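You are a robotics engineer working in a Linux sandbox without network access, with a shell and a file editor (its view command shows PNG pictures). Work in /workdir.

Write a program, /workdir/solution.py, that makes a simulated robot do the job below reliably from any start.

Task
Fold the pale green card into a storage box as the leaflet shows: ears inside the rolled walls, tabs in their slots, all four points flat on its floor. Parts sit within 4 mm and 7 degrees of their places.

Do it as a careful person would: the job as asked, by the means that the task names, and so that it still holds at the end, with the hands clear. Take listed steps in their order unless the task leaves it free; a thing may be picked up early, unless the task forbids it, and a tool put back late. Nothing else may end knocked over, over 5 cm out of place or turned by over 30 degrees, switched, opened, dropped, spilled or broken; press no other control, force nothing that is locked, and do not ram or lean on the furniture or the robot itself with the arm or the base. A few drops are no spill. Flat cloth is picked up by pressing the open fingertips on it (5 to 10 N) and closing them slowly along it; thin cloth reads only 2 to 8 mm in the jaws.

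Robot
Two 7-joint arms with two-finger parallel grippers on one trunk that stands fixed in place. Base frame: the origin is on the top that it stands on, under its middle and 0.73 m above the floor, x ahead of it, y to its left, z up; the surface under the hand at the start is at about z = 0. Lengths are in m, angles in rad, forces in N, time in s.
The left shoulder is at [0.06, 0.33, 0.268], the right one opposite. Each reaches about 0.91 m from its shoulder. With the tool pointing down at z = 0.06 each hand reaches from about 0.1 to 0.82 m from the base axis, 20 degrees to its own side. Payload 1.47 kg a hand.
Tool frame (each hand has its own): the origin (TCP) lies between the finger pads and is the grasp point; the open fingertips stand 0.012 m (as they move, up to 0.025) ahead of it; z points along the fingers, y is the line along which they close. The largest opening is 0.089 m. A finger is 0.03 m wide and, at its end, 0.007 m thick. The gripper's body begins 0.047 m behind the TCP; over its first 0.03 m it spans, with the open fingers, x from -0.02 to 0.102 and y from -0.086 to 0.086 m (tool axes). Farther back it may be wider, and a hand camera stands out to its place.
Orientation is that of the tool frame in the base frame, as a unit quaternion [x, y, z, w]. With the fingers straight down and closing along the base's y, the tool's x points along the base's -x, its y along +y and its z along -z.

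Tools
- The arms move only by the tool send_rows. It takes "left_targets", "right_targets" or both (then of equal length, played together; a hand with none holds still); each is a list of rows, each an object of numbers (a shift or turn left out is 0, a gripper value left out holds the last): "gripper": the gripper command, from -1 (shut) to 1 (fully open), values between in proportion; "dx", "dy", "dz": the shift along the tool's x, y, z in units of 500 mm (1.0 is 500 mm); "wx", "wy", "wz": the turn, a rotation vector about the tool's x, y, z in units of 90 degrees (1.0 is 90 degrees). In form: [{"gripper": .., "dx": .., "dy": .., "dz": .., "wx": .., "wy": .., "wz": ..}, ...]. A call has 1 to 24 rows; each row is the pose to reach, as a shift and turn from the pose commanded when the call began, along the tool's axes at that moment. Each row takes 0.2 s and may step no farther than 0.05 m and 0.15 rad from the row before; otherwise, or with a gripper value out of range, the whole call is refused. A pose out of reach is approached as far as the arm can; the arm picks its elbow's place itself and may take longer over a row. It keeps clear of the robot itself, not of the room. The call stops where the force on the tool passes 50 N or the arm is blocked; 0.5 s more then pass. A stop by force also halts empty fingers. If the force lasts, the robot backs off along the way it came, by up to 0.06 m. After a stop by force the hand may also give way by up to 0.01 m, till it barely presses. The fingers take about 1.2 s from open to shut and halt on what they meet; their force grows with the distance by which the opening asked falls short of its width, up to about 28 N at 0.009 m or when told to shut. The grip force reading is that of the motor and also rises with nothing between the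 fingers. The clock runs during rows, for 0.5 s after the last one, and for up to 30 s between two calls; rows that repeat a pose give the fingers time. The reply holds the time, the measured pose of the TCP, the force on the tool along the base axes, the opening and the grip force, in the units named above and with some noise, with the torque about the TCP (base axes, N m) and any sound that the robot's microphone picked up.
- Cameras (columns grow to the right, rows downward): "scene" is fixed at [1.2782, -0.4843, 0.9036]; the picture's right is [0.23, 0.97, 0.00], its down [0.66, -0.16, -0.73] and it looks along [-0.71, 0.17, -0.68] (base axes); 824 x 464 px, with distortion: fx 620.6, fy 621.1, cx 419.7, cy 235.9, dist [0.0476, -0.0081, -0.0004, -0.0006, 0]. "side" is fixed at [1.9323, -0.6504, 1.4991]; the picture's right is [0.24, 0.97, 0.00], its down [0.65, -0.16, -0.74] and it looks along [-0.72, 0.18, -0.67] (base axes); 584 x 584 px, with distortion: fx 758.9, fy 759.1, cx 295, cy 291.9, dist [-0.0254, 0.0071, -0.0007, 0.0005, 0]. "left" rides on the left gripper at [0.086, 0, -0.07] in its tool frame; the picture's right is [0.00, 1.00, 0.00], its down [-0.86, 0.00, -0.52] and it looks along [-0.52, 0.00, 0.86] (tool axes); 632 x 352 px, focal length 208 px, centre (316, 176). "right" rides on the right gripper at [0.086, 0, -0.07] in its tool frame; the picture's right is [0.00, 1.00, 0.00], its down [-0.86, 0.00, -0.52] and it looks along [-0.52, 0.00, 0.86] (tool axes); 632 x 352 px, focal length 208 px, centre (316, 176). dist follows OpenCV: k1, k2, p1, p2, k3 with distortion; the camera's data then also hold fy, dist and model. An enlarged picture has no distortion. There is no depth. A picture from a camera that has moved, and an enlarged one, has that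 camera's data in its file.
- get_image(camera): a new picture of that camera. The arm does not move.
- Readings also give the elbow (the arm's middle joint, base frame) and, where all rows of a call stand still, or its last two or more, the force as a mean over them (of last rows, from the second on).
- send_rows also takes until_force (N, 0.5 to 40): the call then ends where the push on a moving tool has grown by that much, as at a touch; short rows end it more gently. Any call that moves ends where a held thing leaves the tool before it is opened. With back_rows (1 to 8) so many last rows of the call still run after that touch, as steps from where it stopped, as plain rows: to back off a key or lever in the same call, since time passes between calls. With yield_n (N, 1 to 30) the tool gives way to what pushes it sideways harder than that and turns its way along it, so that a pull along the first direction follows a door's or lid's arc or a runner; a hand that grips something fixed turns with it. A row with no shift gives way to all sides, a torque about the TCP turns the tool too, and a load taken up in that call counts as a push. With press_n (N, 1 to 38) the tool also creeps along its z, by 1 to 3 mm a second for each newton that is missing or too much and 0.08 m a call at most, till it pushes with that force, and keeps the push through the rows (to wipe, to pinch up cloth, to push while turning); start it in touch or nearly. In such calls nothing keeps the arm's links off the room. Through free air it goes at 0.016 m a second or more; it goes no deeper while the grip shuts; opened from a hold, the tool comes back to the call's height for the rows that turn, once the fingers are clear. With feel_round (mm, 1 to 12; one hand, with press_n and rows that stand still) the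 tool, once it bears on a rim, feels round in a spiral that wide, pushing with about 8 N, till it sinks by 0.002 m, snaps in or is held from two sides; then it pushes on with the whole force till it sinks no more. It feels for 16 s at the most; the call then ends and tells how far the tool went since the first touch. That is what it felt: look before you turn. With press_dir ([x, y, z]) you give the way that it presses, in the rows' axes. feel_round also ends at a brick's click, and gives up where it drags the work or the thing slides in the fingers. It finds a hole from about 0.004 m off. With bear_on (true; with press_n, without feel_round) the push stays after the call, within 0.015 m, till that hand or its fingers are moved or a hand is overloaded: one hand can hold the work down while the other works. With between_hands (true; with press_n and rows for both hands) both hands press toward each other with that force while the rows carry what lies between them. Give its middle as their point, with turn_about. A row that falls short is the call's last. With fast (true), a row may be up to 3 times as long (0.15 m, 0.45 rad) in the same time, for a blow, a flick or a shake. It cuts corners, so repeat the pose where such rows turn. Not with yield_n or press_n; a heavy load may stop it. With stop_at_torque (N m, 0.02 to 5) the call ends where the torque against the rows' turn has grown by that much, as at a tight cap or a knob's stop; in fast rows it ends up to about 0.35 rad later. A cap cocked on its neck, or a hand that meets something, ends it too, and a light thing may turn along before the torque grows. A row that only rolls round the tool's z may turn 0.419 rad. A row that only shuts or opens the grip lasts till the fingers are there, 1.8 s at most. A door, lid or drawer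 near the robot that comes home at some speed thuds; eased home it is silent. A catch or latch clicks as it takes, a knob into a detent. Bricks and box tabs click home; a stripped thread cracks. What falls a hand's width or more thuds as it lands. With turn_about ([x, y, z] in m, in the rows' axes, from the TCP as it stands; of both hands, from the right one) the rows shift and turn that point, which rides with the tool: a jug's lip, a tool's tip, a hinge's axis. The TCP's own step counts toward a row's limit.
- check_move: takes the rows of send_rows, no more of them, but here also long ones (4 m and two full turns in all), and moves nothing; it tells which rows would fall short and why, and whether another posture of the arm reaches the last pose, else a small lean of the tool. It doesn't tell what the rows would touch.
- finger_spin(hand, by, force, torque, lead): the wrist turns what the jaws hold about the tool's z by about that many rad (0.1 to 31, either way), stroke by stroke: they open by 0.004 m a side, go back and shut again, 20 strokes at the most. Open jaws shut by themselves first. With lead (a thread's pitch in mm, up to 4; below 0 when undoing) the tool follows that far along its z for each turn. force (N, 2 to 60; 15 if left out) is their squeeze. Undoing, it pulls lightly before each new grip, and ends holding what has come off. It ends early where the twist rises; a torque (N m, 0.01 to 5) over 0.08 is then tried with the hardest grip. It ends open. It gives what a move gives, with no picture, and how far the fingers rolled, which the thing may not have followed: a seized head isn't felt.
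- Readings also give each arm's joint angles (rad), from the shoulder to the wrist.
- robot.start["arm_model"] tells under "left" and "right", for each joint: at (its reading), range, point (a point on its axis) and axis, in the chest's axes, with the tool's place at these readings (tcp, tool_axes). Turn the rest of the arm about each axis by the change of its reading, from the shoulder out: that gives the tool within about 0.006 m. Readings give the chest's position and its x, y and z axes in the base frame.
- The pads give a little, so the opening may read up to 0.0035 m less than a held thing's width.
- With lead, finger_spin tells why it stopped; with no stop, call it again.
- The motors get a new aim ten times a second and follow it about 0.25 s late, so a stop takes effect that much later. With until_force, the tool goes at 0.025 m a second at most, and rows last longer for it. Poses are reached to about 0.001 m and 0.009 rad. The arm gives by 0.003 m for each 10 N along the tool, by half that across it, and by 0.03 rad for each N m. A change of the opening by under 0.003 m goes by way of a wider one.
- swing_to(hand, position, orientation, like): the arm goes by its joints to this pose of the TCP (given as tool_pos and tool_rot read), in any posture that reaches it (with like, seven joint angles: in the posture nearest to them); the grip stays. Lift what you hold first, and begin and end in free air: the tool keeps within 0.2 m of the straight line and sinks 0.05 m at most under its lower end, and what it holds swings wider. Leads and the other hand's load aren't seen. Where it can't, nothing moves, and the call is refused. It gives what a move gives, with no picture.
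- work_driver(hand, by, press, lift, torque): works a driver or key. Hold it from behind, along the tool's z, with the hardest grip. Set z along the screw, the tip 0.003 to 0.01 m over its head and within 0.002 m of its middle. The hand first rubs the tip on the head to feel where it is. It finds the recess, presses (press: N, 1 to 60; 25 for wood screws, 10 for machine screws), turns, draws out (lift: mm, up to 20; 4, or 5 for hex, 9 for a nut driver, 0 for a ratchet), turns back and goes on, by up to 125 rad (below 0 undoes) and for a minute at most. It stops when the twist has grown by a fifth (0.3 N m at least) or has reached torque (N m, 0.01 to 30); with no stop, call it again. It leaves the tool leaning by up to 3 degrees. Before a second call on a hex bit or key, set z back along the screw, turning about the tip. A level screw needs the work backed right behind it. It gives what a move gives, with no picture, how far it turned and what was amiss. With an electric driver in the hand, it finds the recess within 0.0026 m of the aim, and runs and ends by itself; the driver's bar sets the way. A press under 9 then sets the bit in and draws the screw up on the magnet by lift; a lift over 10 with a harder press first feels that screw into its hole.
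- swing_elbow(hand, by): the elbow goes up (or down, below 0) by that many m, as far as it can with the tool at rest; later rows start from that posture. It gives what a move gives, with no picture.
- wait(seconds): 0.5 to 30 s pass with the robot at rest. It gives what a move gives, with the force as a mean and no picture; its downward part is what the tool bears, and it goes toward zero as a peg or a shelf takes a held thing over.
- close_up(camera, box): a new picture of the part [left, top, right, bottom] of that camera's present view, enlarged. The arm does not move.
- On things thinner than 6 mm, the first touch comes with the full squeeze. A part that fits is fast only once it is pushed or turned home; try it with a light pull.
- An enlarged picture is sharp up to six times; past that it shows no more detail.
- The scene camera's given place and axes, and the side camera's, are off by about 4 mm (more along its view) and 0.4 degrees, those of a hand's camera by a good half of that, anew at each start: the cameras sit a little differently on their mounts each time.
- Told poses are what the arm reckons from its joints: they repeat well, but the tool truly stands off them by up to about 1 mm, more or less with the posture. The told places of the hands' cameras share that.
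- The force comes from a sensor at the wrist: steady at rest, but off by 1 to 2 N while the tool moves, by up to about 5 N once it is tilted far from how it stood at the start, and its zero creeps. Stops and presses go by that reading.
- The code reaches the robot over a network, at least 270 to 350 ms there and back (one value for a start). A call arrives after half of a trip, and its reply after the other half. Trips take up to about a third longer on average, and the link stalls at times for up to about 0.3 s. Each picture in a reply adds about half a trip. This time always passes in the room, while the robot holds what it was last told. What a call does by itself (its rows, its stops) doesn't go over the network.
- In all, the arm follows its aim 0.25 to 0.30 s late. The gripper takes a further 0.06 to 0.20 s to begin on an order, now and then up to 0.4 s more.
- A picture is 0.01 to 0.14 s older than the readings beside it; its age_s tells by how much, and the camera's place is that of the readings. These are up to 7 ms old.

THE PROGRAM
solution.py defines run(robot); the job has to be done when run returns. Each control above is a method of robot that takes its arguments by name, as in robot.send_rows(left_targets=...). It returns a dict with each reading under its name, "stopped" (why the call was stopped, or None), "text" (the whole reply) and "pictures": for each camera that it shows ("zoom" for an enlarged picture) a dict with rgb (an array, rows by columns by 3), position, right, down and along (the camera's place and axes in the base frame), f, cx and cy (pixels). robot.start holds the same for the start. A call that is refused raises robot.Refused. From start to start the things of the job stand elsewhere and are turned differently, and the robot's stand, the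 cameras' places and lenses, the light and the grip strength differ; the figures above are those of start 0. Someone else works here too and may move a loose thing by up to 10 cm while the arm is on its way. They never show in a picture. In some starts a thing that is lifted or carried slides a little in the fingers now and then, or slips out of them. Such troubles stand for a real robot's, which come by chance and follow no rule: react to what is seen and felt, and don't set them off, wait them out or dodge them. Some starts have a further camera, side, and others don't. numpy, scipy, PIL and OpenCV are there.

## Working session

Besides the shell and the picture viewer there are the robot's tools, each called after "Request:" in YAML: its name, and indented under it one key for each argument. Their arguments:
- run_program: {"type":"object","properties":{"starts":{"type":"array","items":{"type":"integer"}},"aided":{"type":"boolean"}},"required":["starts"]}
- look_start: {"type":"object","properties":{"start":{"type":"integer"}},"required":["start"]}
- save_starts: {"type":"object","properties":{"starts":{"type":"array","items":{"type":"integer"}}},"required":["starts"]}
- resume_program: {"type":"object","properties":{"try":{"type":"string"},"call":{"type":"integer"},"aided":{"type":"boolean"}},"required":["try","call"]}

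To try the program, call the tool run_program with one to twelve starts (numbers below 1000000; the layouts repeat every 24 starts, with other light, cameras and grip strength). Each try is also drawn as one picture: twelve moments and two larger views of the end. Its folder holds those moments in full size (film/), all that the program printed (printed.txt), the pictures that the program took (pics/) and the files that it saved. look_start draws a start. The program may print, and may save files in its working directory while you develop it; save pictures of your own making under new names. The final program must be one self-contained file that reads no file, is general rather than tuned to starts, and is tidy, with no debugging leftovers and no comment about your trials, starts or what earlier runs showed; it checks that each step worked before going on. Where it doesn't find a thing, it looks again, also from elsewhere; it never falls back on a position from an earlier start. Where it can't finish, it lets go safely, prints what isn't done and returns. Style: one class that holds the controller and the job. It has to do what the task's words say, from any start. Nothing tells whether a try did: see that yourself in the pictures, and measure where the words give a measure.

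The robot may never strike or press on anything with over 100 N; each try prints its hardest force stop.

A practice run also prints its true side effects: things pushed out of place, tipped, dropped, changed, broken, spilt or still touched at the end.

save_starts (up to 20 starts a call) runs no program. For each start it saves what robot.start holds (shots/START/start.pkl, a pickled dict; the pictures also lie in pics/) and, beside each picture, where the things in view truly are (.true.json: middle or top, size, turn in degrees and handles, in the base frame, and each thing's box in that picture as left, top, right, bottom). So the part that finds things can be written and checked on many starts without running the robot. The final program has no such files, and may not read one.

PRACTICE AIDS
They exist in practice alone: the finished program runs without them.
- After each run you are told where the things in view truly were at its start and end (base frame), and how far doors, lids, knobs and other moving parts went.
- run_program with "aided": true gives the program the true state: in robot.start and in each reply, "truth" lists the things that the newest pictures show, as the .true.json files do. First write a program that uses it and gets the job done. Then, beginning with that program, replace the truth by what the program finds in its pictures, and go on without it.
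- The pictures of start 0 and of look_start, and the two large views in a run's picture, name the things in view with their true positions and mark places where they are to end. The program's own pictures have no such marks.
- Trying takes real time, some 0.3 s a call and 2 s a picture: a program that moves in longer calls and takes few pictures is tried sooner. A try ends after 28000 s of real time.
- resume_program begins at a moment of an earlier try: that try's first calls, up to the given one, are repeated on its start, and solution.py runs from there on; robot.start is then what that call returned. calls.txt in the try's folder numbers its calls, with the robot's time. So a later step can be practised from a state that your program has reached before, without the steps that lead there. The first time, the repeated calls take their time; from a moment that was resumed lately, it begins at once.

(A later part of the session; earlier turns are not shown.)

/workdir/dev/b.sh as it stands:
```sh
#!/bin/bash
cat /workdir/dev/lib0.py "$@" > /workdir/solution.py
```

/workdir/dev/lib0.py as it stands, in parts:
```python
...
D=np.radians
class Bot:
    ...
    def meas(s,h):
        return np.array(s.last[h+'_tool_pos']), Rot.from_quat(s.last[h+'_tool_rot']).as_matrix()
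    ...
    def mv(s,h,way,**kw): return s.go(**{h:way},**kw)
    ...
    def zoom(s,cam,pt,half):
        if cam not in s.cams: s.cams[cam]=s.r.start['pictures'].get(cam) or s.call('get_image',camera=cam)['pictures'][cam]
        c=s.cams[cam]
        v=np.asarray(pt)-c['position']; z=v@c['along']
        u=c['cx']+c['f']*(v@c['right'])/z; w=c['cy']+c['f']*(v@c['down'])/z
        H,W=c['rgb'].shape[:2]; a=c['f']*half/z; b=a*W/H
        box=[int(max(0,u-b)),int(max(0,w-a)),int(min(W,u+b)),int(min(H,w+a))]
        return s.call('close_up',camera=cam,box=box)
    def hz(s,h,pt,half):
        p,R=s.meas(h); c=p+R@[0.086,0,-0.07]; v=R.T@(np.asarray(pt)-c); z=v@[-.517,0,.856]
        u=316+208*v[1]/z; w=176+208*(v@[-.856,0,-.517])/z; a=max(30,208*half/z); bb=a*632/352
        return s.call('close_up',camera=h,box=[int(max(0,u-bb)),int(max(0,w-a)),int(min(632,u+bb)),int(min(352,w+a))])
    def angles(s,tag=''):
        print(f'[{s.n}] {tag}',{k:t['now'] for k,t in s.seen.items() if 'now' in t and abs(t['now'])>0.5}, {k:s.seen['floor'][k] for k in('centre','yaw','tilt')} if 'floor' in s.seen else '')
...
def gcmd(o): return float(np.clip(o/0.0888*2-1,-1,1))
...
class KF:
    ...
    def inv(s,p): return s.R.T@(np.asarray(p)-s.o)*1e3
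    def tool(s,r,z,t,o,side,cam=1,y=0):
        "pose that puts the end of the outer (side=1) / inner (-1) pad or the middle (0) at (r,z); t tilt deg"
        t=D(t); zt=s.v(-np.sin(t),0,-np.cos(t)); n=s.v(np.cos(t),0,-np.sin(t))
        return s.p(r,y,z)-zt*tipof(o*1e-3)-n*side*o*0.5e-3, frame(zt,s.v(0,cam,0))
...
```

```bash
cd /workdir
cat > dev/e22.py <<'EOF'
def run(robot):
    b=Bot(robot); W,H='left','right'
    K=KF([0.385,0.438],D(89)); cam=-1
    def look(tag,x=30,z=30,half=0.08):
        b.hz(W,K.p(x,0,z),half); b.angles(tag); print('   F',(K.R.T@np.array(b.last[W+'_force'])).round(1),b.last[W+'_opening'],b.last[W+'_gripper_force'])
    p,R=b.cmd[H]
    b.mv(H,[(p+[0,0,0.01],R),(p-R[:,2]*0.15+[0,0,0.0],R),(p+[0.0,-0.3,0.2],R)])
    e=lambda a:np.array([np.cos(D(a)),np.sin(D(a))])
    def P(w,a,c):
        q=np.array([55,1])+50*e(w)+5*e(w+a)+40*e(w+a+c)+e(w+a+c-90); return q[0]+np.interp(w+a+c,[165,195],[6,1]),q[1]
    w=lambda r,z,o=88:(*K.tool(r,z,0,o,-1,cam),gcmd(o*1e-3))
    pts=[(110,150),(105,100),(90,90)]+[P(*a) for a in ((53,8,56),(70,10,65),(85,12,80),(92,14,100))]
    b.mv(W,[w(*pts[0])]*3+[w(*p) for p in pts[1:4]],step=0.02); look('touch',x=70,z=70)
    b.mv(W,[w(*p) for p in pts[4:]],step=0.006); look('115')
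    r,z=pts[-1]; print(r,z)
    b.mv(W,[w(r,z,o) for o in (80,72,64,56,50,46) for _ in range(2)]); look('46')
    b.mv(W,[w(r,z,58-r) for r,z in ((17,28),(21,23),(25,19),(30,16)) for _ in range(2)]); look('30',x=40,z=15,half=0.05)
    b.mv(W,[w(r,z,57-r) for r,z in ((35,13),(40,12),(44,11)) for _ in range(3)]); look('44',x=40,z=15,half=0.05)
    b.mv(W,[w(r,z,56.5-r) for r,z in ((48,11),) for _ in range(4)]); look('48',x=40,z=15,half=0.05)
    b.mv(W,[w(48,2,8.5)],until_force=4,step=0.001); look('down',x=40,z=15,half=0.05); print(K.inv(b.meas(W)[0]))
    b.mv(W,[w(42,8,25)]*4); look('open',x=40,z=15,half=0.05)
    b.mv(W,[w(35,10,45)]*2+[w(35,120,45)]); look('up'); b.zoom('scene',K.p(20,0,20),0.09); b.angles()
EOF
dev/b.sh dev/e22.py; tail -1 runs/033_start1/calls.txt
```

```text
36 75.9 s close_up
```

Request:
resume_program:
  try: "033_start1"
  call: 36
  aided: true

```text
start 1: the program ran to its end; ended at 107 s after 21 calls; force stops 0; side effects: none; picture: runs/034_start1/film.png
truly, at the start (base frame, m): pale green storage box middle [0.385, 0.436, 0.01], turned -91.0 degrees; pale green storage box left wall middle [0.386, 0.516, 0.01], turned to -0.0 degrees (shut 90.0, open 0.0); pale green storage box left rim middle [0.386, 0.543, 0.01], turned to -0.0 degrees (shut 90.0, open 0.0); pale green storage box left near ear middle [0.458, 0.514, 0.01], turned to -0.0 degrees (shut 90.0, open 0.0); pale green storage box left inner wall middle [0.387, 0.569, 0.01], turned to -0.0 degrees (shut 90.0, open 0.0); pale green storage box back wall middle [0.465, 0.435, 0.01], turned to -0.0 degrees (shut 90.0, open 0.0); pale green storage box left far ear middle [0.314, 0.516, 0.01], turned to -0.0 degrees (shut 90.0, open 0.0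); pale green storage box back rim middle [0.492, 0.434, 0.01], turned to -0.0 degrees (shut 90.0, open 0.0); pale green storage box left point middle [0.387, 0.61, 0.01], turned to -0.0 degrees (shut -90.0, open 0.0); pale green storage box front wall middle [0.305, 0.437, 0.01], turned to -0.0 degrees (shut 90.0, open 0.0); pale green storage box back inner wall middle [0.519, 0.434, 0.01], turned to -0.0 degrees (shut 90.0, open 0.0); storage box board middle [0.442, 0.377, 0.005], turned -136.0 degrees; pale green storage box front rim middle [0.277, 0.437, 0.01], turned to -0.0 degrees (shut 90.0, open 0.0); pale green storage box right wall middle [0.384, 0.356, 0.01], turned to -0.0 degrees (shut 90.0, open 0.0); pale green storage box right far ear middle [0.456, 0.355, 0.01], turned to -0.0 degrees (shut 90.0, open 0.0); pale green storage box front inner wall middle [0.251, 0.438, 0.01], turned to -0.0 degrees (shut 90.0, open 0.0)
truly, at the end (base frame, m): pale green storage box middle [0.384, 0.437, 0.01], turned -91.0 degrees; pale green storage box left point middle [0.385, 0.477, 0.09], turned to -57.5 degrees (shut -90.0, open 0.0); pale green storage box left inner wall middle [0.386, 0.502, 0.064], turned to 93.4 degrees (shut 90.0, open 0.0); pale green storage box left rim middle [0.386, 0.522, 0.053], turned to 8.8 degrees (shut 90.0, open 0.0); pale green storage box left wall middle [0.386, 0.507, 0.03], turned to 53.9 degrees (shut 90.0, open 0.0); pale green storage box left near ear middle [0.458, 0.505, 0.03], turned to 0.3 degrees (shut 90.0, open 0.0); pale green storage box left far ear middle [0.314, 0.508, 0.03], turned to 0.3 degrees (shut 90.0, open 0.0); pale green storage box back wall middle [0.465, 0.435, 0.01], turned to 0.1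 degrees (shut 90.0, open 0.0); pale green storage box front wall middle [0.304, 0.439, 0.01], turned to 0.1 degrees (shut 90.0, open 0.0); pale green storage box back rim middle [0.492, 0.435, 0.01], turned to -0.0 degrees (shut 90.0, open 0.0); pale green storage box front rim middle [0.277, 0.439, 0.01], turned to -0.0 degrees (shut 90.0, open 0.0); storage box board middle [0.442, 0.377, 0.005], turned -136.0 degrees; pale green storage box right wall middle [0.383, 0.357, 0.01], turned to 0.1 degrees (shut 90.0, open 0.0); pale green storage box back inner wall middle [0.518, 0.434, 0.01], turned to -0.0 degrees (shut 90.0, open 0.0); pale green storage box front inner wall middle [0.251, 0.44, 0.01], turned to -0.0 degrees (shut 90.0, open 0.0); pale green storage box right far ear middle [0.455, 0.356, 0.01], turned to 0.0 degrees (shut 90.0, open 0.0)
truly, parts that move: pale green storage box left wall turns from 90 (shut) to 0 (open) degrees: -0 at the start, -0.1 to 100.9 on the way, 53.9 at the end; pale green storage box left rim turns from 90 (shut) to 0 (open) degrees: -0 at the start, -0 to 20.5 on the way, 8.8 at the end; pale green storage box left near ear turns from 90 (shut) to 0 (open) degrees: -0 at the start, -0 to 0.3 on the way, 0.3 at the end; pale green storage box left inner wall turns from 90 (shut) to 0 (open) degrees: -0 at the start, -0 to 156 on the way, 93.4 at the end; pale green storage box back wall turns from 90 (shut) to 0 (open) degrees: -0 at the start, -0 to 0.1 on the way, 0.1 at the end; pale green storage box left far ear turns from 90 (shut) to 0 (open) degrees: -0 at the start, -0 to 0.3 on the way, 0.3 at the end; pale green storage box back rim turns from 90 (shut) to 0 (open) degrees: -0 at the start, -0 to -0 on the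 way, -0 at the end; pale green storage box left point turns from -90 (shut) to 0 (open) degrees: -0 at the start, -117.2 to 88.4 on the way, -57.5 at the end
[3] touch {'left inner wall': 68.2, 'left rim': 8.1, 'left point': -53.3, 'left wall': 58.2} {'centre': [0.385, 0.438, 0.01], 'yaw': -91.0, 'tilt': 0}
   F [0.6 0.2 0.1] 0.0875 0.0
[5] 115 {'left rim': 13.6, 'left wall': 96.1, 'left inner wall': 99.2, 'left point': -50.5} {'centre': [0.385, 0.438, 0.01], 'yaw': -91.0, 'tilt': 0}
   F [-0.2 -0.   1. ] 0.088 0.1
16.486705387034196 39.139798005382445
[7] 46 {'left inner wall': 103.1, 'left rim': 13.3, 'left wall': 87.2, 'left point': -50.8} {'centre': [0.385, 0.438, 0.01], 'yaw': -91.0, 'tilt': 0}
   F [ 0.1 -0.2  0.3] 0.0459 0.3
[9] 30 {'left inner wall': 135.5, 'left rim': 14.5, 'left wall': 89.1, 'left point': -54.4} {'centre': [0.385, 0.438, 0.01], 'yaw': -91.0, 'tilt': 0}
   F [-0.3  0.1  0.8] 0.0281 0.2
[11] 44 {'left inner wall': 155.9, 'left wall': 88.8, 'left rim': 14.4, 'left point': -71.6} {'centre': [0.385, 0.438, 0.01], 'yaw': -91.0, 'tilt': 0}
   F [0.1 0.2 0.5] 0.0111 0.8
[13] 48 {'left inner wall': 155.8, 'left wall': 89.3, 'left rim': 19.9, 'left point': -78.5} {'centre': [0.384, 0.438, 0.01], 'yaw': -91.0, 'tilt': 0}
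   F [0.3 0.4 0.3] 0.0067 1.5
[15] down {'left inner wall': 155.8, 'left wall': 89.5, 'left rim': 20.5, 'left point': -79.4} {'centre': [0.384, 0.438, 0.01], 'yaw': -91.0, 'tilt': 0}
   F [-0.4  0.4  1.7] 0.0097 1.1
[52.9251 -0.9765 34.2   ]
[17] open {'left wall': 93.6, 'left inner wall': 151.3, 'left rim': 17.4, 'left point': -75.5} {'centre': [0.385, 0.437, 0.01], 'yaw': -91.0, 'tilt': 0}
   F [-0.2  1.3  3.1] 0.0251 0.3
[19] up {'left point': -57.5, 'left inner wall': 93.4, 'left rim': 8.8, 'left wall': 53.9} {'centre': [0.384, 0.437, 0.01], 'yaw': -91.0, 'tilt': 0}
   F [0.4 0.5 0. ] 0.0451 0.0
[21]  {'left point': -57.5, 'left inner wall': 93.4, 'left rim': 8.8, 'left wall': 53.9} {'centre': [0.384, 0.437, 0.01], 'yaw': -91.0, 'tilt': 0}
```

```bash
cd /workdir
cat > dev/e23.py <<'EOF'
def run(robot):
    b=Bot(robot); W,H='left','right'
    K=KF([0.385,0.438],D(89)); cam=-1
    def look(tag,x=40,z=25,half=0.05):
        b.hz(W,K.p(x,0,z),half); b.angles(tag); p,R=b.meas(W); print('   F',(K.R.T@np.array(b.last[W+'_force'])).round(1),b.last[W+'_opening'],b.last[W+'_gripper_force'],K.inv(p+R[:,2]*0.025).round(1))
    w=lambda r,z,o=88:(*K.tool(r,z,0,o,-1,cam),gcmd(o*1e-3))
    b.mv(W,[w(51,12,3)]*5); look('tight')
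    b.mv(W,[w(48,12,9)]*5); look('9')
    for z in (8,7,6,5,4,3,2):
        b.mv(W,[w(48,z,9)[:2]]*3); look(f'z{z}')
    b.mv(W,[w(42,8,25)]*4); look('open')
    b.mv(W,[w(35,10,45)]*2+[w(35,120,45)]); look('up',half=0.08)
EOF
dev/b.sh dev/e23.py
```

```text
(no output)
```

Request:
resume_program:
  try: "034_start1"
  call: 49
  aided: true

```text
start 1: the program ran to its end; ended at 124 s after 22 calls; force stops 0; side effects: none; picture: runs/035_start1/film.png
truly, at the start (base frame, m): pale green storage box middle [0.385, 0.436, 0.01], turned -91.0 degrees; pale green storage box left wall middle [0.386, 0.516, 0.01], turned to -0.0 degrees (shut 90.0, open 0.0); pale green storage box left rim middle [0.386, 0.543, 0.01], turned to -0.0 degrees (shut 90.0, open 0.0); pale green storage box left near ear middle [0.458, 0.514, 0.01], turned to -0.0 degrees (shut 90.0, open 0.0); pale green storage box left inner wall middle [0.387, 0.569, 0.01], turned to -0.0 degrees (shut 90.0, open 0.0); pale green storage box back wall middle [0.465, 0.435, 0.01], turned to -0.0 degrees (shut 90.0, open 0.0); pale green storage box left far ear middle [0.314, 0.516, 0.01], turned to -0.0 degrees (shut 90.0, open 0.0); pale green storage box back rim middle [0.492, 0.434, 0.01], turned to -0.0 degrees (shut 90.0, open 0.0); pale green storage box left point middle [0.387, 0.61, 0.01], turned to -0.0 degrees (shut -90.0, open 0.0); pale green storage box front wall middle [0.305, 0.437, 0.01], turned to -0.0 degrees (shut 90.0, open 0.0); pale green storage box back inner wall middle [0.519, 0.434, 0.01], turned to -0.0 degrees (shut 90.0, open 0.0); storage box board middle [0.442, 0.377, 0.005], turned -136.0 degrees; pale green storage box front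 rim middle [0.277, 0.437, 0.01], turned to -0.0 degrees (shut 90.0, open 0.0); pale green storage box right wall middle [0.384, 0.356, 0.01], turned to -0.0 degrees (shut 90.0, open 0.0); pale green storage box right far ear middle [0.456, 0.355, 0.01], turned to -0.0 degrees (shut 90.0, open 0.0); pale green storage box front inner wall middle [0.251, 0.438, 0.01], turned to -0.0 degrees (shut 90.0, open 0.0)
truly, at the end (base frame, m): pale green storage box middle [0.384, 0.437, 0.01], turned -91.0 degrees; pale green storage box left point middle [0.385, 0.47, 0.082], turned to -53.4 degrees (shut -90.0, open 0.0); pale green storage box left inner wall middle [0.385, 0.5, 0.061], turned to 95.4 degrees (shut 90.0, open 0.0); pale green storage box left rim middle [0.386, 0.522, 0.053], turned to 16.5 degrees (shut 90.0, open 0.0); pale green storage box left wall middle [0.385, 0.507, 0.03], turned to 54.1 degrees (shut 90.0, open 0.0); pale green storage box left far ear middle [0.313, 0.507, 0.03], turned to 0.3 degrees (shut 90.0, open 0.0); pale green storage box left near ear middle [0.457, 0.505, 0.03], turned to 0.2 degrees (shut 90.0, open 0.0); pale green storage box front wall middle [0.304, 0.438, 0.01], turned to 0.1 degrees (shut 90.0, open 0.0); pale green storage box back wall middle [0.464, 0.435, 0.01], turned to 0.1 degrees (shut 90.0, open 0.0); pale green storage box front rim middle [0.277, 0.439, 0.01], turned to -0.0 degrees (shut 90.0, open 0.0); pale green storage box back rim middle [0.492, 0.435, 0.01], turned to -0.0 degrees (shut 90.0, open 0.0); pale green storage box right wall middle [0.383, 0.357, 0.01], turned to 0.4 degrees (shut 90.0, open 0.0); storage box board middle [0.442, 0.377, 0.005], turned -136.0 degrees; pale green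 storage box front inner wall middle [0.25, 0.439, 0.01], turned to -0.0 degrees (shut 90.0, open 0.0); pale green storage box back inner wall middle [0.518, 0.434, 0.01], turned to -0.0 degrees (shut 90.0, open 0.0); pale green storage box right near ear middle [0.311, 0.359, 0.01], turned to 0.1 degrees (shut 90.0, open 0.0)
truly, parts that move: pale green storage box left wall turns from 90 (shut) to 0 (open) degrees: -0 at the start, -0 to 96.2 on the way, 54.1 at the end; pale green storage box left rim turns from 90 (shut) to 0 (open) degrees: -0 at the start, -0 to 34.4 on the way, 16.5 at the end; pale green storage box left near ear turns from 90 (shut) to 0 (open) degrees: -0 at the start, -0 to 0.3 on the way, 0.2 at the end; pale green storage box left inner wall turns from 90 (shut) to 0 (open) degrees: -0 at the start, -0 to 156 on the way, 95.4 at the end; pale green storage box back wall turns from 90 (shut) to 0 (open) degrees: -0 at the start, -0 to 0.1 on the way, 0.1 at the end; pale green storage box left far ear turns from 90 (shut) to 0 (open) degrees: -0 at the start, -0 to 0.3 on the way, 0.3 at the end; pale green storage box back rim turns from 90 (shut) to 0 (open) degrees: -0 at the start, -0 to -0 on the way, -0 at the end; pale green storage box left point turns from -90 (shut) to 0 (open) degrees: -0 at the start, -84 to -0 on the way, -53.4 at the end
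2, 'left point': -82.0, 'right wall': 1.1} {'centre': [0.384, 0.436, 0.011], 'yaw': -91.0, 'tilt': 1}
   F [-0.3  0.3  0.2] 0.0041 13.6 [52.5 -0.7 11.5]
[4] 9 {'left inner wall': 155.7, 'left wall': 86.6, 'left rim': 18.3, 'left point': -73.4, 'right wall': 0.6} {'centre': [0.384, 0.437, 0.01], 'yaw': -91.0, 'tilt': 0}
   F [-0.1  0.2  0. ] 0.0097 0.6 [52.3 -0.6 11.5]
[6] z8 {'left inner wall': 155.6, 'left wall': 86.7, 'left rim': 19.2, 'left point': -74.5} {'centre': [0.384, 0.437, 0.01], 'yaw': -91.0, 'tilt': 0}
   F [-0.2  1.2  3.7] 0.0092 0.1 [52.5 -0.9  8.9]
[8] z7 {'left inner wall': 155.6, 'left wall': 85.7, 'left rim': 20.4, 'left point': -74.7} {'centre': [0.385, 0.437, 0.01], 'yaw': -91.0, 'tilt': 0}
   F [-0.2  0.5  4.2] 0.0092 0.2 [53.3 -1.3  8.8]
[10] z6 {'left inner wall': 155.6, 'left wall': 85.8, 'left rim': 21.1, 'left point': -75.7} {'centre': [0.385, 0.437, 0.01], 'yaw': -91.0, 'tilt': 0}
   F [0.1 2.6 6.9] 0.0092 0.1 [53.2 -1.3  8.5]
[12] z5 {'left inner wall': 155.6, 'left wall': 85.4, 'left rim': 22.9, 'left point': -77.3} {'centre': [0.385, 0.437, 0.01], 'yaw': -91.0, 'tilt': 0}
   F [0.2 1.8 7.7] 0.0092 0.2 [53.8 -1.4  8.1]
OFF left 0.0041799541497055115 [-0.881, 0.047, 0.415, 2.628, -0.035, 0.471, -0.457]
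[14] z4 {'left inner wall': 155.5, 'left wall': 85.3, 'left rim': 24.5, 'left point': -78.9} {'centre': [0.385, 0.437, 0.01], 'yaw': -91.0, 'tilt': 0}
   F [-0.1  3.8  9.3] 0.0097 0.8 [53.8 -1.4  7.6]
[16] z3 {'left inner wall': 150.9, 'left wall': 88.8, 'left rim': 29.5, 'left point': -83.3} {'centre': [0.385, 0.437, 0.01], 'yaw': -91.0, 'tilt': 0}
   F [-4.2  3.4 18.4] 0.01 2.8 [51.3 -1.6  6.3]
OFF left 0.004652782912696032 [-0.878, 0.049, 0.417, 2.635, -0.035, 0.461, -0.45]
[18] z2 {'left inner wall': 147.7, 'left wall': 89.1, 'left rim': 33.0, 'left point': -84.0} {'centre': [0.385, 0.437, 0.01], 'yaw': -91.0, 'tilt': 0}
   F [-4.4  4.3 19.5] 0.01 3.0 [51.1 -1.6  6.1]
OFF left 0.004448980476643226 [-0.88, 0.059, 0.408, 2.632, -0.056, 0.452, -0.436]
[20] open {'left inner wall': 146.5, 'left wall': 74.3, 'left rim': 34.4, 'left point': -69.0} {'centre': [0.384, 0.437, 0.01], 'yaw': -91.0, 'tilt': 0}
   F [-0.9 -2.5  6.7] 0.0265 1.8 [55.3 -1.   3.7]
OFF left 0.005061990161329331 [-0.939, -0.272, 0.463, 2.538, 0.155, 0.862, -0.607]
[22] up {'left point': -53.4, 'left inner wall': 95.4, 'left rim': 16.5, 'left wall': 54.1} {'centre': [0.384, 0.437, 0.01], 'yaw': -91.0, 'tilt': 0}
   F [0.4 0.3 0. ] 0.0451 0.0 [ 56.2   3.3 114.6]
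```

```bash
cd /workdir
cat > dev/e24.py <<'EOF'
def run(robot):
    b=Bot(robot); W,H='left','right'
    K=KF([0.385,0.436],D(89)); cam=-1; d=8.25
    def look(tag,x=120,z=25,half=0.06):
        b.hz(W,K.p(x,0,z),half); b.angles(tag); p,R=b.meas(W); print('   F',(K.R.T@np.array(b.last[W+'_force'])).round(1),b.last[W+'_opening'],(K.inv(p+R[:,2]*0.0244)-[0,0,d]).round(1))
    e=lambda a:np.array([np.cos(D(a)),np.sin(D(a))])
    at=lambda c:K.tool(c[0],c[1]+d,0,0,0,cam)
    ar=lambda a,r:at(np.array([105,1])+r*e(a))
    b.mv(W,[ar(a,52+min(a,30)/30) for a in range(5,66,5)]+[ar(65,53)]*3); look('65')
    for a,r in ((68,50),(71,48),(74,46),(77,44),(80,42)):
        b.mv(W,[ar(a,r)]*4,step=0.002); look(f'{a} {r}')
EOF
dev/b.sh dev/e24.py
```

```text
(no output)
```

Request:
resume_program:
  try: "033_start1"
  call: 23
  aided: true

```text
start 1: the program ran to its end; ended at 66 s after 12 calls; force stops 0; side effects: storage is still touched; storage left point is still touched; picture: runs/036_start1/film.png
truly, at the start (base frame, m): pale green storage box middle [0.385, 0.436, 0.01], turned -91.0 degrees; pale green storage box left wall middle [0.386, 0.516, 0.01], turned to -0.0 degrees (shut 90.0, open 0.0); pale green storage box left rim middle [0.386, 0.543, 0.01], turned to -0.0 degrees (shut 90.0, open 0.0); pale green storage box left near ear middle [0.458, 0.514, 0.01], turned to -0.0 degrees (shut 90.0, open 0.0); pale green storage box left inner wall middle [0.387, 0.569, 0.01], turned to -0.0 degrees (shut 90.0, open 0.0); pale green storage box back wall middle [0.465, 0.435, 0.01], turned to -0.0 degrees (shut 90.0, open 0.0); pale green storage box left far ear middle [0.314, 0.516, 0.01], turned to -0.0 degrees (shut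 90.0, open 0.0); pale green storage box back rim middle [0.492, 0.434, 0.01], turned to -0.0 degrees (shut 90.0, open 0.0); pale green storage box left point middle [0.387, 0.61, 0.01], turned to -0.0 degrees (shut -90.0, open 0.0); pale green storage box front wall middle [0.305, 0.437, 0.01], turned to -0.0 degrees (shut 90.0, open 0.0); pale green storage box back inner wall middle [0.519, 0.434, 0.01], turned to -0.0 degrees (shut 90.0, open 0.0); storage box board middle [0.442, 0.377, 0.005], turned -136.0 degrees; pale green storage box front rim middle [0.277, 0.437, 0.01], turned to -0.0 degrees (shut 90.0, open 0.0); pale green storage box right wall middle [0.384, 0.356, 0.01], turned to -0.0 degrees (shut 90.0, open 0.0); pale green storage box right far ear middle [0.456, 0.355, 0.01], turned to -0.0 degrees (shut 90.0, open 0.0); pale green storage box front inner wall middle [0.251, 0.438, 0.01], turned to -0.0 degrees (shut 90.0, open 0.0)
truly, at the end (base frame, m): pale green storage box middle [0.386, 0.436, 0.01], turned -91.0 degrees; pale green storage box left point middle [0.388, 0.549, 0.074], turned to 4.7 degrees (shut -90.0, open 0.0); pale green storage box right wall middle [0.384, 0.356, 0.01], turned to 0.0 degrees (shut 90.0, open 0.0); pale green storage box left inner wall middle [0.388, 0.547, 0.034], turned to 86.8 degrees (shut 90.0, open 0.0); pale green storage box right rim middle [0.383, 0.328, 0.01], turned to -0.0 degrees (shut 90.0, open 0.0); storage box board middle [0.442, 0.377, 0.005], turned -136.0 degrees; pale green storage box right near ear middle [0.312, 0.358, 0.01], turned to 0.0 degrees (shut 90.0, open 0.0); pale green storage box left rim middle [0.388, 0.543, 0.01], turned to -0.9 degrees (shut 90.0, open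 0.0); pale green storage box left wall middle [0.387, 0.516, 0.01], turned to -0.1 degrees (shut 90.0, open 0.0); pale green storage box right far ear middle [0.456, 0.355, 0.01], turned to 0.0 degrees (shut 90.0, open 0.0); pale green storage box right inner wall middle [0.383, 0.302, 0.01], turned to -0.0 degrees (shut 90.0, open 0.0); pale green storage box front wall middle [0.306, 0.438, 0.01], turned to 0.0 degrees (shut 90.0, open 0.0); pale green storage box back wall middle [0.466, 0.434, 0.01], turned to 0.0 degrees (shut 90.0, open 0.0); pale green storage box left near ear middle [0.459, 0.514, 0.01], turned to 0.7 degrees (shut 90.0, open 0.0); pale green storage box left far ear middle [0.316, 0.517, 0.01], turned to 0.7 degrees (shut 90.0, open 0.0); pale green storage box front rim middle [0.278, 0.438, 0.01], turned to -0.0 degrees (shut 90.0, open 0.0)
truly, parts that move: pale green storage box left wall turns from 90 (shut) to 0 (open) degrees: -0 at the start, -0.3 to 1.9 on the way, -0.1 at the end; pale green storage box left rim turns from 90 (shut) to 0 (open) degrees: -0 at the start, -0.9 to 59 on the way, -0.9 at the end; pale green storage box left near ear turns from 90 (shut) to 0 (open) degrees: -0 at the start, -0 to 0.7 on the way, 0.7 at the end; pale green storage box left inner wall turns from 90 (shut) to 0 (open) degrees: -0 at the start, -0 to 86.8 on the way, 86.8 at the end; pale green storage box back wall turns from 90 (shut) to 0 (open) degrees: -0 at the start, -0 to -0 on the way, 0 at the end; pale green storage box left far ear turns from 90 (shut) to 0 (open) degrees: -0 at the start, -0 to 0.7 on the way, 0.7 at the end; pale green storage box back rim turns from 90 (shut) to 0 (open) degrees: -0 at the start, -0 to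 -0 on the way, -0 at the end; pale green storage box left point turns from -90 (shut) to 0 (open) degrees: -0 at the start, -0 to 88.4 on the way, 4.7 at the end
[2] 65 {'left point': 23.6, 'left inner wall': 15.6, 'left rim': 49.4, 'left wall': 1.9} {'centre': [0.385, 0.436, 0.01], 'yaw': -91.0, 'tilt': 0}
   F [1.7 1.4 0.7] 0.0019 [127.6  -0.2  48.6]
[4] 68 50 {'left point': 20.0, 'left inner wall': 14.8, 'left rim': 55.8} {'centre': [0.385, 0.436, 0.01], 'yaw': -91.0, 'tilt': 0}
   F [2.3 1.8 3.4] 0.0019 [123.7  -0.3  48.5]
[6] 71 48 {'left point': 17.7, 'left inner wall': 15.3, 'left rim': 57.9} {'centre': [0.385, 0.436, 0.01], 'yaw': -91.0, 'tilt': 0}
   F [2.9 0.5 7.1] 0.0019 [121.5  -0.2  49.2]
OFF left 0.004574596691872616 [-1.035, -0.009, 0.436, 2.494, -0.009, 0.651, -0.607]
[8] 74 46 {'left point': 15.6, 'left inner wall': 16.4, 'left rim': 59.0} {'centre': [0.385, 0.436, 0.01], 'yaw': -91.0, 'tilt': 0}
   F [3.6 2.9 9.3] 0.0019 [119.5  -0.5  49.5]
[10] 77 44 {'left point': 7.7, 'left inner wall': 81.6, 'left rim': 1.5, 'left near ear': 0.7, 'left far ear': 0.7} {'centre': [0.386, 0.436, 0.01], 'yaw': -91.0, 'tilt': 0}
   F [ 3.1  2.7 14.4] 0.0019 [115.7  -1.3  47. ]
OFF left 0.004764390229576301 [-1.026, -0.009, 0.44, 2.503, 0.002, 0.644, -0.607]
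[12] 80 42 {'left point': 4.7, 'left inner wall': 86.8, 'left rim': -0.9, 'left near ear': 0.7, 'left far ear': 0.7} {'centre': [0.386, 0.436, 0.01], 'yaw': -91.0, 'tilt': 0}
   F [ 2.4  3.5 17.8] 0.0019 [113.   -1.6  46.8]
```

```bash
cd /workdir
cat > dev/e25.py <<'EOF'
def run(robot):
    b=Bot(robot); W,H='left','right'
    K=KF([0.386,0.436],D(89)); cam=-1; d=8.25
    def look(tag,x=30,z=30,half=0.08):
        b.hz(W,K.p(x,0,z),half); b.angles(tag); p,R=b.meas(W); print('   F',(K.R.T@np.array(b.last[W+'_force'])).round(1),b.last[W+'_opening'],b.last[W+'_gripper_force'],K.inv(p+R[:,2]*0.025).round(1))
    e=lambda a:np.array([np.cos(D(a)),np.sin(D(a))])
    at=lambda c:K.tool(c[0],c[1]+d,0,0,0,cam)
    br=lambda a:at(np.array([110,1])+46*e(a))
    b.mv(W,[br(a) for a in (90,95,100,105)]+[br(105)]*5)
    up=lambda a,L=72:at(np.array([55,1])+L*e(a))
    b.mv(W,[up(a,L) for a,L in ((52,65),(60,68),(70,71),(80,72),(90,72),(100,72),(110,72),(120,72),(130,70),(140,66),(150,60))]+[up(150,60)]*8,step=0.008); look('w100',x=30,z=40)
    b.mv(W,[up(a,L) for a,L in ((140,66),(125,72),(110,76),(95,80),(88,81))],step=0.008)
    p,R=b.cmd[W]
    b.mv(W,[(p,R,gcmd(0.05))]*4+[(p+[0,0,0.07],R)]); look('free',x=50,z=50)
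    p,R=b.cmd[H]
    b.mv(H,[(p+[0,0,0.01],R),(p-R[:,2]*0.15+[0,0,0.0],R),(p+[0.0,-0.3,0.2],R)])
    K=KF(b.truth['floor']['centre'],D(89))
    def P(w,a,c):
        q=np.array([55,1])+50*e(w)+5*e(w+a)+40*e(w+a+c)+e(w+a+c-90); return q[0]+np.interp(w+a+c,[165,195],[6,1]),q[1]
    w=lambda r,z,o=88:(*K.tool(r,z,0,o,-1,cam),gcmd(o*1e-3))
    pts=[(110,150),(105,100),(90,90)]+[P(*a) for a in ((53,25,45),(70,30,50),(85,35,60),(92,45,70))]
    b.mv(W,[w(*pts[0])]*3+[w(*p) for p in pts[1:4]],step=0.02); look('touch',x=70,z=70)
    b.mv(W,[w(*p) for p in pts[4:]],step=0.006); look('115')
    r,z=pts[-1]; print(r,z)
    b.mv(W,[w(r,z,o) for o in (80,72,64,56,50,46) for _ in range(2)]); look('46')
    b.mv(W,[w(r,z,58-r) for r,z in ((17,27),(21,22),(25,18),(30,15)) for _ in range(2)]); look('30',x=40,z=15,half=0.05)
    b.mv(W,[w(r,z,57-r) for r,z in ((35,12),(40,11),(44,10)) for _ in range(3)]); look('44',x=40,z=15,half=0.05)
    b.mv(W,[w(r,z,56.5-r) for r,z in ((48,10),) for _ in range(4)]); look('48',x=40,z=15,half=0.05)
    b.mv(W,[w(48,2,8.5)[:2]],until_force=6,step=0.001); look('down',x=40,z=15,half=0.05)
    b.mv(W,[w(42,8,25)]*4); look('open',x=40,z=15,half=0.05)
    b.mv(W,[w(35,10,45)]*2+[w(35,120,45)]); look('up'); b.zoom('scene',K.p(20,0,20),0.09); b.angles()
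EOF
dev/b.sh dev/e25.py; tail -1 runs/036_start1/calls.txt
```

```text
35 66.2 s close_up
```

Request:
resume_program:
  try: "036_start1"
  call: 35
  aided: true

```text
start 1: the program ran to its end; ended at 116 s after 28 calls; force stops 0; side effects: none; picture: runs/037_start1/film.png
truly, at the start (base frame, m): pale green storage box middle [0.385, 0.436, 0.01], turned -91.0 degrees; pale green storage box left wall middle [0.386, 0.516, 0.01], turned to -0.0 degrees (shut 90.0, open 0.0); pale green storage box left rim middle [0.386, 0.543, 0.01], turned to -0.0 degrees (shut 90.0, open 0.0); pale green storage box left near ear middle [0.458, 0.514, 0.01], turned to -0.0 degrees (shut 90.0, open 0.0); pale green storage box left inner wall middle [0.387, 0.569, 0.01], turned to -0.0 degrees (shut 90.0, open 0.0); pale green storage box back wall middle [0.465, 0.435, 0.01], turned to -0.0 degrees (shut 90.0, open 0.0); pale green storage box left far ear middle [0.314, 0.516, 0.01], turned to -0.0 degrees (shut 90.0, open 0.0); pale green storage box back rim middle [0.492, 0.434, 0.01], turned to -0.0 degrees (shut 90.0, open 0.0); pale green storage box left point middle [0.387, 0.61, 0.01], turned to -0.0 degrees (shut -90.0, open 0.0); pale green storage box front wall middle [0.305, 0.437, 0.01], turned to -0.0 degrees (shut 90.0, open 0.0); pale green storage box back inner wall middle [0.519, 0.434, 0.01], turned to -0.0 degrees (shut 90.0, open 0.0); storage box board middle [0.442, 0.377, 0.005], turned -136.0 degrees; pale green storage box front rim middle [0.277, 0.437, 0.01], turned to -0.0 degrees (shut 90.0, open 0.0); pale green storage box right wall middle [0.384, 0.356, 0.01], turned to -0.0 degrees (shut 90.0, open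 0.0); pale green storage box right far ear middle [0.456, 0.355, 0.01], turned to -0.0 degrees (shut 90.0, open 0.0); pale green storage box front inner wall middle [0.251, 0.438, 0.01], turned to -0.0 degrees (shut 90.0, open 0.0)
truly, at the end (base frame, m): pale green storage box middle [0.384, 0.428, 0.01], turned -92.0 degrees; pale green storage box left point middle [0.385, 0.47, 0.093], turned to -59.7 degrees (shut -90.0, open 0.0); pale green storage box left inner wall middle [0.386, 0.492, 0.066], turned to 81.4 degrees (shut 90.0, open 0.0); pale green storage box left rim middle [0.386, 0.513, 0.053], turned to 17.4 degrees (shut 90.0, open 0.0); pale green storage box left wall middle [0.386, 0.498, 0.03], turned to 54.2 degrees (shut 90.0, open 0.0); pale green storage box left near ear middle [0.458, 0.495, 0.03], turned to 0.7 degrees (shut 90.0, open 0.0); pale green storage box left far ear middle [0.314, 0.499, 0.03], turned to 0.7 degrees (shut 90.0, open 0.0); pale green storage box back wall middle [0.464, 0.426, 0.01], turned to 0.1 degrees (shut 90.0, open 0.0); pale green storage box front wall middle [0.304, 0.43, 0.01], turned to 0.1 degrees (shut 90.0, open 0.0); pale green storage box back rim middle [0.491, 0.425, 0.01], turned to -0.0 degrees (shut 90.0, open 0.0); pale green storage box front rim middle [0.277, 0.431, 0.01], turned to -0.0 degrees (shut 90.0, open 0.0); storage box board middle [0.442, 0.377, 0.005], turned -136.0 degrees; pale green storage box right wall middle [0.382, 0.348, 0.01], turned to 0.3 degrees (shut 90.0, open 0.0); pale green storage box back inner wall middle [0.518, 0.424, 0.01], turned to -0.0 degrees (shut 90.0, open 0.0); pale green storage box front inner wall middle [0.25, 0.432, 0.01], turned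 to -0.0 degrees (shut 90.0, open 0.0); pale green storage box right far ear middle [0.454, 0.347, 0.01], turned to 0.1 degrees (shut 90.0, open 0.0)
truly, parts that move: pale green storage box left wall turns from 90 (shut) to 0 (open) degrees: -0 at the start, -0.3 to 100.6 on the way, 54.2 at the end; pale green storage box left rim turns from 90 (shut) to 0 (open) degrees: -0 at the start, -1.1 to 59 on the way, 17.4 at the end; pale green storage box left near ear turns from 90 (shut) to 0 (open) degrees: -0 at the start, -0 to 0.7 on the way, 0.7 at the end; pale green storage box left inner wall turns from 90 (shut) to 0 (open) degrees: -0 at the start, -0 to 142.8 on the way, 81.4 at the end; pale green storage box back wall turns from 90 (shut) to 0 (open) degrees: -0 at the start, -0 to 0.1 on the way, 0.1 at the end; pale green storage box left far ear turns from 90 (shut) to 0 (open) degrees: -0 at the start, -0 to 0.7 on the way, 0.7 at the end; pale green storage box back rim turns from 90 (shut) to 0 (open) degrees: -0 at the start, -0 to -0 on the way, -0 at the end; pale green storage box left point turns from -90 (shut) to 0 (open) degrees: -0 at the start, -124.5 to 88.4 on the way, -59.7 at the end
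F right 0.004022437072223787 [-0.106, -0.197, 1.037, 2.386, 1.098, 0.323, -2.73]
[10] touch {'left inner wall': 66.8, 'left rim': 19.2, 'left point': -52.4, 'left wall': 53.6, 'left far ear': 0.7, 'left near ear': 0.7} {'centre': [0.385, 0.438, 0.01], 'yaw': -91.0, 'tilt': 0}
   F [ 0.5 -0.2  0.2] 0.0875 0.1 [114.6   0.   66.3]
[12] 115 {'left rim': 30.4, 'left wall': 88.1, 'left inner wall': 89.3, 'left point': -52.5, 'left far ear': 0.7, 'left near ear': 0.7} {'centre': [0.385, 0.437, 0.01], 'yaw': -91.0, 'tilt': 0}
   F [ 0.4 -0.1  0.4] 0.0875 0.5 [58.8  0.5 23.3]
14.504005189504838 37.11091968587378
[14] 46 {'left inner wall': 88.9, 'left rim': 31.2, 'left wall': 88.0, 'left point': -57.8, 'left far ear': 0.7, 'left near ear': 0.7} {'centre': [0.385, 0.437, 0.01], 'yaw': -91.0, 'tilt': 0}
   F [0.1 0.2 0.3] 0.0456 0.1 [37.5  0.7 33.5]
[16] 30 {'left inner wall': 112.7, 'left wall': 87.9, 'left rim': 40.9, 'left point': -57.5, 'left near ear': 0.7, 'left far ear': 0.7} {'centre': [0.385, 0.437, 0.01], 'yaw': -91.0, 'tilt': 0}
   F [-0.   0.6  1. ] 0.0284 0.4 [44.3  0.3 13.7]
[18] 44 {'left inner wall': 132.8, 'left wall': 87.7, 'left rim': 40.3, 'left point': -74.7, 'left near ear': 0.7, 'left far ear': 0.7} {'centre': [0.385, 0.437, 0.01], 'yaw': -91.0, 'tilt': 0}
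   F [-0.1  0.4  0. ] 0.0119 0.2 [50.9  0.2  8.7]
[20] 48 {'left inner wall': 142.8, 'left wall': 89.7, 'left rim': 38.3, 'left point': -85.5, 'left near ear': 0.7, 'left far ear': 0.7} {'centre': [0.384, 0.437, 0.01], 'yaw': -91.0, 'tilt': 0}
   F [0.1 0.2 0.3] 0.0051 2.1 [52.5  0.6  8.3]
[22] down {'left inner wall': 137.5, 'left wall': 87.0, 'left rim': 41.0, 'left point': -79.9, 'left near ear': 0.7, 'left far ear': 0.7} {'centre': [0.385, 0.437, 0.01], 'yaw': -91.0, 'tilt': 0}
   F [0.3 0.2 0.9] 0.0084 0.6 [52.8  0.4  7.8]
[24] open {'left inner wall': 130.6, 'left wall': 85.8, 'left rim': 40.2, 'left point': -69.6, 'left near ear': 0.7, 'left far ear': 0.7} {'centre': [0.385, 0.437, 0.01], 'yaw': -91.0, 'tilt': 0}
   F [0.2 0.6 2.8] 0.0251 0.0 [55.4  0.2  8.9]
[26] up {'left point': -59.7, 'left inner wall': 81.4, 'left rim': 17.4, 'left wall': 54.2, 'left near ear': 0.7, 'left far ear': 0.7} {'centre': [0.384, 0.428, 0.01], 'yaw': -92.0, 'tilt': 0}
   F [0.3 0.2 0. ] 0.0451 0.1 [ 55.9   0.4 118.1]
[28]  {'left point': -59.7, 'left inner wall': 81.4, 'left rim': 17.4, 'left wall': 54.2, 'left near ear': 0.7, 'left far ear': 0.7} {'centre': [0.384, 0.428, 0.01], 'yaw': -92.0, 'tilt': 0}
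```

```bash
cd /workdir; grep -n '<' runs/037_start1/printed.txt | cut -c1-300; head -6 runs/037_start1/printed.txt | cut -c1-250; cat > dev/e23.py <<'EOF'
def run(robot):
    b=Bot(robot); W,H='left','right'
    K=KF([0.385,0.437],D(89)); cam=-1
    def look(tag,x=40,z=25,half=0.05):
        b.hz(W,K.p(x,0,z),half); b.angles(tag); p,R=b.meas(W); print('   F',(K.R.T@np.array(b.last[W+'_force'])).round(1),b.last[W+'_opening'],b.last[W+'_gripper_force'],K.inv(p+R[:,2]*0.025).round(1))
    w=lambda r,z,o=88:(*K.tool(r,z,0,o,-1,cam),gcmd(o*1e-3))
    for z in (8,6,5,4,3,2):
        b.mv(W,[w(46.5,z,12)[:2]]*3); look(f'z{z}')
    b.mv(W,[w(49,3,7)]*4); look('tight')
    b.mv(W,[w(42,8,25)]*4); look('open')
    b.mv(W,[w(35,10,45)]*2+[w(35,120,45)]); look('up',half=0.08)
EOF
dev/b.sh dev/e23.py
```

```text
OFF left 0.004474120530677016 [-1.005, -0.03, 0.456, 2.534, 0.042, 0.642, -0.607]
OFF left 0.005766965802616551 [-0.867, -0.12, 0.552, 2.69, 0.136, 0.564, -0.44]
[4] w100 {'left point': -118.9, 'left inner wall': 81.2, 'left rim': 29.1, 'left wall': 99.3, 'left near ear': 0.7, 'left far ear': 0.7} {'centre': [0.385, 0.437, 0.01], 'yaw': -91.0, 'tilt': 0}
   F [2.  1.1 1. ] 0.0019 24.2 [ 3.8  0.9 36.9]
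[7] free {'left point': -52.4, 'left wall': 53.2, 'left inner wall': 59.7, 'left far ear': 0.7} {'centre': [0.385, 0.438, 0.01], 'yaw': -91.0, 'tilt': 0}
   F [ 0.6 -0.1  0.2] 0.0497 0.0 [ 56.4   0.2 158. ]
```

Request:
resume_program:
  try: "037_start1"
  call: 53
  aided: true

```text
start 1: the program ran to its end; ended at 124 s after 18 calls; force stops 0; side effects: none; picture: runs/038_start1/film.png
truly, at the start (base frame, m): pale green storage box middle [0.385, 0.436, 0.01], turned -91.0 degrees; pale green storage box left wall middle [0.386, 0.516, 0.01], turned to -0.0 degrees (shut 90.0, open 0.0); pale green storage box left rim middle [0.386, 0.543, 0.01], turned to -0.0 degrees (shut 90.0, open 0.0); pale green storage box left near ear middle [0.458, 0.514, 0.01], turned to -0.0 degrees (shut 90.0, open 0.0); pale green storage box left inner wall middle [0.387, 0.569, 0.01], turned to -0.0 degrees (shut 90.0, open 0.0); pale green storage box back wall middle [0.465, 0.435, 0.01], turned to -0.0 degrees (shut 90.0, open 0.0); pale green storage box left far ear middle [0.314, 0.516, 0.01], turned to -0.0 degrees (shut 90.0, open 0.0); pale green storage box back rim middle [0.492, 0.434, 0.01], turned to -0.0 degrees (shut 90.0, open 0.0); pale green storage box left point middle [0.387, 0.61, 0.01], turned to -0.0 degrees (shut -90.0, open 0.0); pale green storage box front wall middle [0.305, 0.437, 0.01], turned to -0.0 degrees (shut 90.0, open 0.0); pale green storage box back inner wall middle [0.519, 0.434, 0.01], turned to -0.0 degrees (shut 90.0, open 0.0); storage box board middle [0.442, 0.377, 0.005], turned -136.0 degrees; pale green storage box front rim middle [0.277, 0.437, 0.01], turned to -0.0 degrees (shut 90.0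, open 0.0); pale green storage box right wall middle [0.384, 0.356, 0.01], turned to -0.0 degrees (shut 90.0, open 0.0); pale green storage box right far ear middle [0.456, 0.355, 0.01], turned to -0.0 degrees (shut 90.0, open 0.0); pale green storage box front inner wall middle [0.251, 0.438, 0.01], turned to -0.0 degrees (shut 90.0, open 0.0)
truly, at the end (base frame, m): pale green storage box middle [0.385, 0.436, 0.01], turned -91.0 degrees; pale green storage box left point middle [0.385, 0.466, 0.077], turned to -59.6 degrees (shut -90.0, open 0.0); pale green storage box left inner wall middle [0.386, 0.496, 0.059], turned to 78.1 degrees (shut 90.0, open 0.0); pale green storage box left rim middle [0.387, 0.52, 0.053], turned to 39.8 degrees (shut 90.0, open 0.0); pale green storage box left wall middle [0.386, 0.505, 0.03], turned to 54.5 degrees (shut 90.0, open 0.0); pale green storage box left far ear middle [0.314, 0.506, 0.03], turned to 0.7 degrees (shut 90.0, open 0.0); pale green storage box left near ear middle [0.458, 0.503, 0.03], turned to 0.7 degrees (shut 90.0, open 0.0); pale green storage box front wall middle [0.305, 0.438, 0.01], turned to 0.1 degrees (shut 90.0, open 0.0); pale green storage box back wall middle [0.465, 0.434, 0.01], turned to 0.1 degrees (shut 90.0, open 0.0); pale green storage box front rim middle [0.277, 0.438, 0.01], turned to -0.0 degrees (shut 90.0, open 0.0); pale green storage box back rim middle [0.492, 0.433, 0.01], turned to -0.0 degrees (shut 90.0, open 0.0); storage box board middle [0.442, 0.377, 0.005], turned -136.0 degrees; pale green storage box right wall middle [0.383, 0.356, 0.01], turned to 0.0 degrees (shut 90.0, open 0.0); pale green storage box front inner wall middle [0.251, 0.439, 0.01], turned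 to -0.0 degrees (shut 90.0, open 0.0); pale green storage box back inner wall middle [0.519, 0.433, 0.01], turned to -0.0 degrees (shut 90.0, open 0.0); pale green storage box right near ear middle [0.311, 0.358, 0.01], turned to 0.1 degrees (shut 90.0, open 0.0)
truly, parts that move: pale green storage box left wall turns from 90 (shut) to 0 (open) degrees: -0 at the start, -0.2 to 100.6 on the way, 54.5 at the end; pale green storage box left rim turns from 90 (shut) to 0 (open) degrees: -0 at the start, -1.1 to 75 on the way, 39.8 at the end; pale green storage box left near ear turns from 90 (shut) to 0 (open) degrees: -0 at the start, -0 to 0.7 on the way, 0.7 at the end; pale green storage box left inner wall turns from 90 (shut) to 0 (open) degrees: -0 at the start, -0 to 133.4 on the way, 78.1 at the end; pale green storage box back wall turns from 90 (shut) to 0 (open) degrees: -0 at the start, -0 to 0.1 on the way, 0.1 at the end; pale green storage box left far ear turns from 90 (shut) to 0 (open) degrees: -0 at the start, -0 to 0.7 on the way, 0.7 at the end; pale green storage box back rim turns from 90 (shut) to 0 (open) degrees: -0 at the start, -0 to -0 on the way, -0 at the end; pale green storage box left point turns from -90 (shut) to 0 (open) degrees: -0 at the start, -124.5 to 4.7 on the way, -59.6 at the end
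[2] z8 {'left inner wall': 133.4, 'left wall': 86.4, 'left rim': 40.7, 'left point': -74.2, 'left near ear': 0.7, 'left far ear': 0.7} {'centre': [0.385, 0.437, 0.01], 'yaw': -91.0, 'tilt': 0}
   F [0.2 0.8 2.2] 0.0116 0.5 [53.  -0.2  8.5]
[4] z6 {'left inner wall': 129.2, 'left wall': 89.5, 'left rim': 45.2, 'left point': -78.6, 'left near ear': 0.7, 'left far ear': 0.7} {'centre': [0.385, 0.437, 0.01], 'yaw': -91.0, 'tilt': 0}
   F [-0.8  0.3  5.3] 0.0143 1.5 [52.9 -0.5  7.5]
[6] z5 {'left inner wall': 127.4, 'left wall': 91.4, 'left rim': 47.6, 'left point': -81.5, 'left near ear': 0.7, 'left far ear': 0.7} {'centre': [0.385, 0.437, 0.01], 'yaw': -91.0, 'tilt': 0}
   F [0.3 2.2 6.7] 0.0124 0.1 [52.2 -0.3  7. ]
[8] z4 {'left inner wall': 124.0, 'left wall': 92.2, 'left rim': 51.3, 'left point': -83.2, 'left near ear': 0.7, 'left far ear': 0.7} {'centre': [0.385, 0.437, 0.01], 'yaw': -91.0, 'tilt': 0}
   F [-0.3  1.5  6.9] 0.0124 0.7 [52.6 -0.4  6.8]
[10] z3 {'left inner wall': 117.8, 'left wall': 93.0, 'left rim': 58.0, 'left point': -85.3, 'left near ear': 0.7, 'left far ear': 0.7} {'centre': [0.385, 0.437, 0.01], 'yaw': -91.0, 'tilt': 0}
   F [-0.3  1.3  8.1] 0.0124 0.0 [52.8 -0.4  6.2]
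[12] z2 {'left wall': 93.2, 'left inner wall': 108.5, 'left rim': 67.9, 'left point': -87.0, 'left near ear': 0.7, 'left far ear': 0.7} {'centre': [0.385, 0.437, 0.01], 'yaw': -91.0, 'tilt': 0}
   F [-1.3  1.8  8.8] 0.0127 0.8 [53.1 -0.5  5.3]
[14] tight {'left inner wall': 104.0, 'left wall': 89.0, 'left rim': 75.0, 'left point': -85.6, 'left near ear': 0.7, 'left far ear': 0.7} {'centre': [0.385, 0.437, 0.01], 'yaw': -91.0, 'tilt': 0}
   F [-0.6  0.8  6.9] 0.0076 0.1 [52.8 -0.5  5.1]
[16] open {'left inner wall': 103.9, 'left wall': 81.9, 'left rim': 67.3, 'left point': -67.3, 'left far ear': 0.7, 'left near ear': 0.7} {'centre': [0.385, 0.436, 0.01], 'yaw': -91.0, 'tilt': 0}
   F [ 0.1 -0.2  1.5] 0.0243 0.0 [53.9 -0.1  7.7]
[18] up {'left point': -59.6, 'left inner wall': 78.1, 'left rim': 39.8, 'left wall': 54.5, 'left far ear': 0.7, 'left near ear': 0.7} {'centre': [0.385, 0.436, 0.01], 'yaw': -91.0, 'tilt': 0}
   F [0.4 0.1 0.3] 0.0443 0.0 [ 56.4   0.1 117.9]
```

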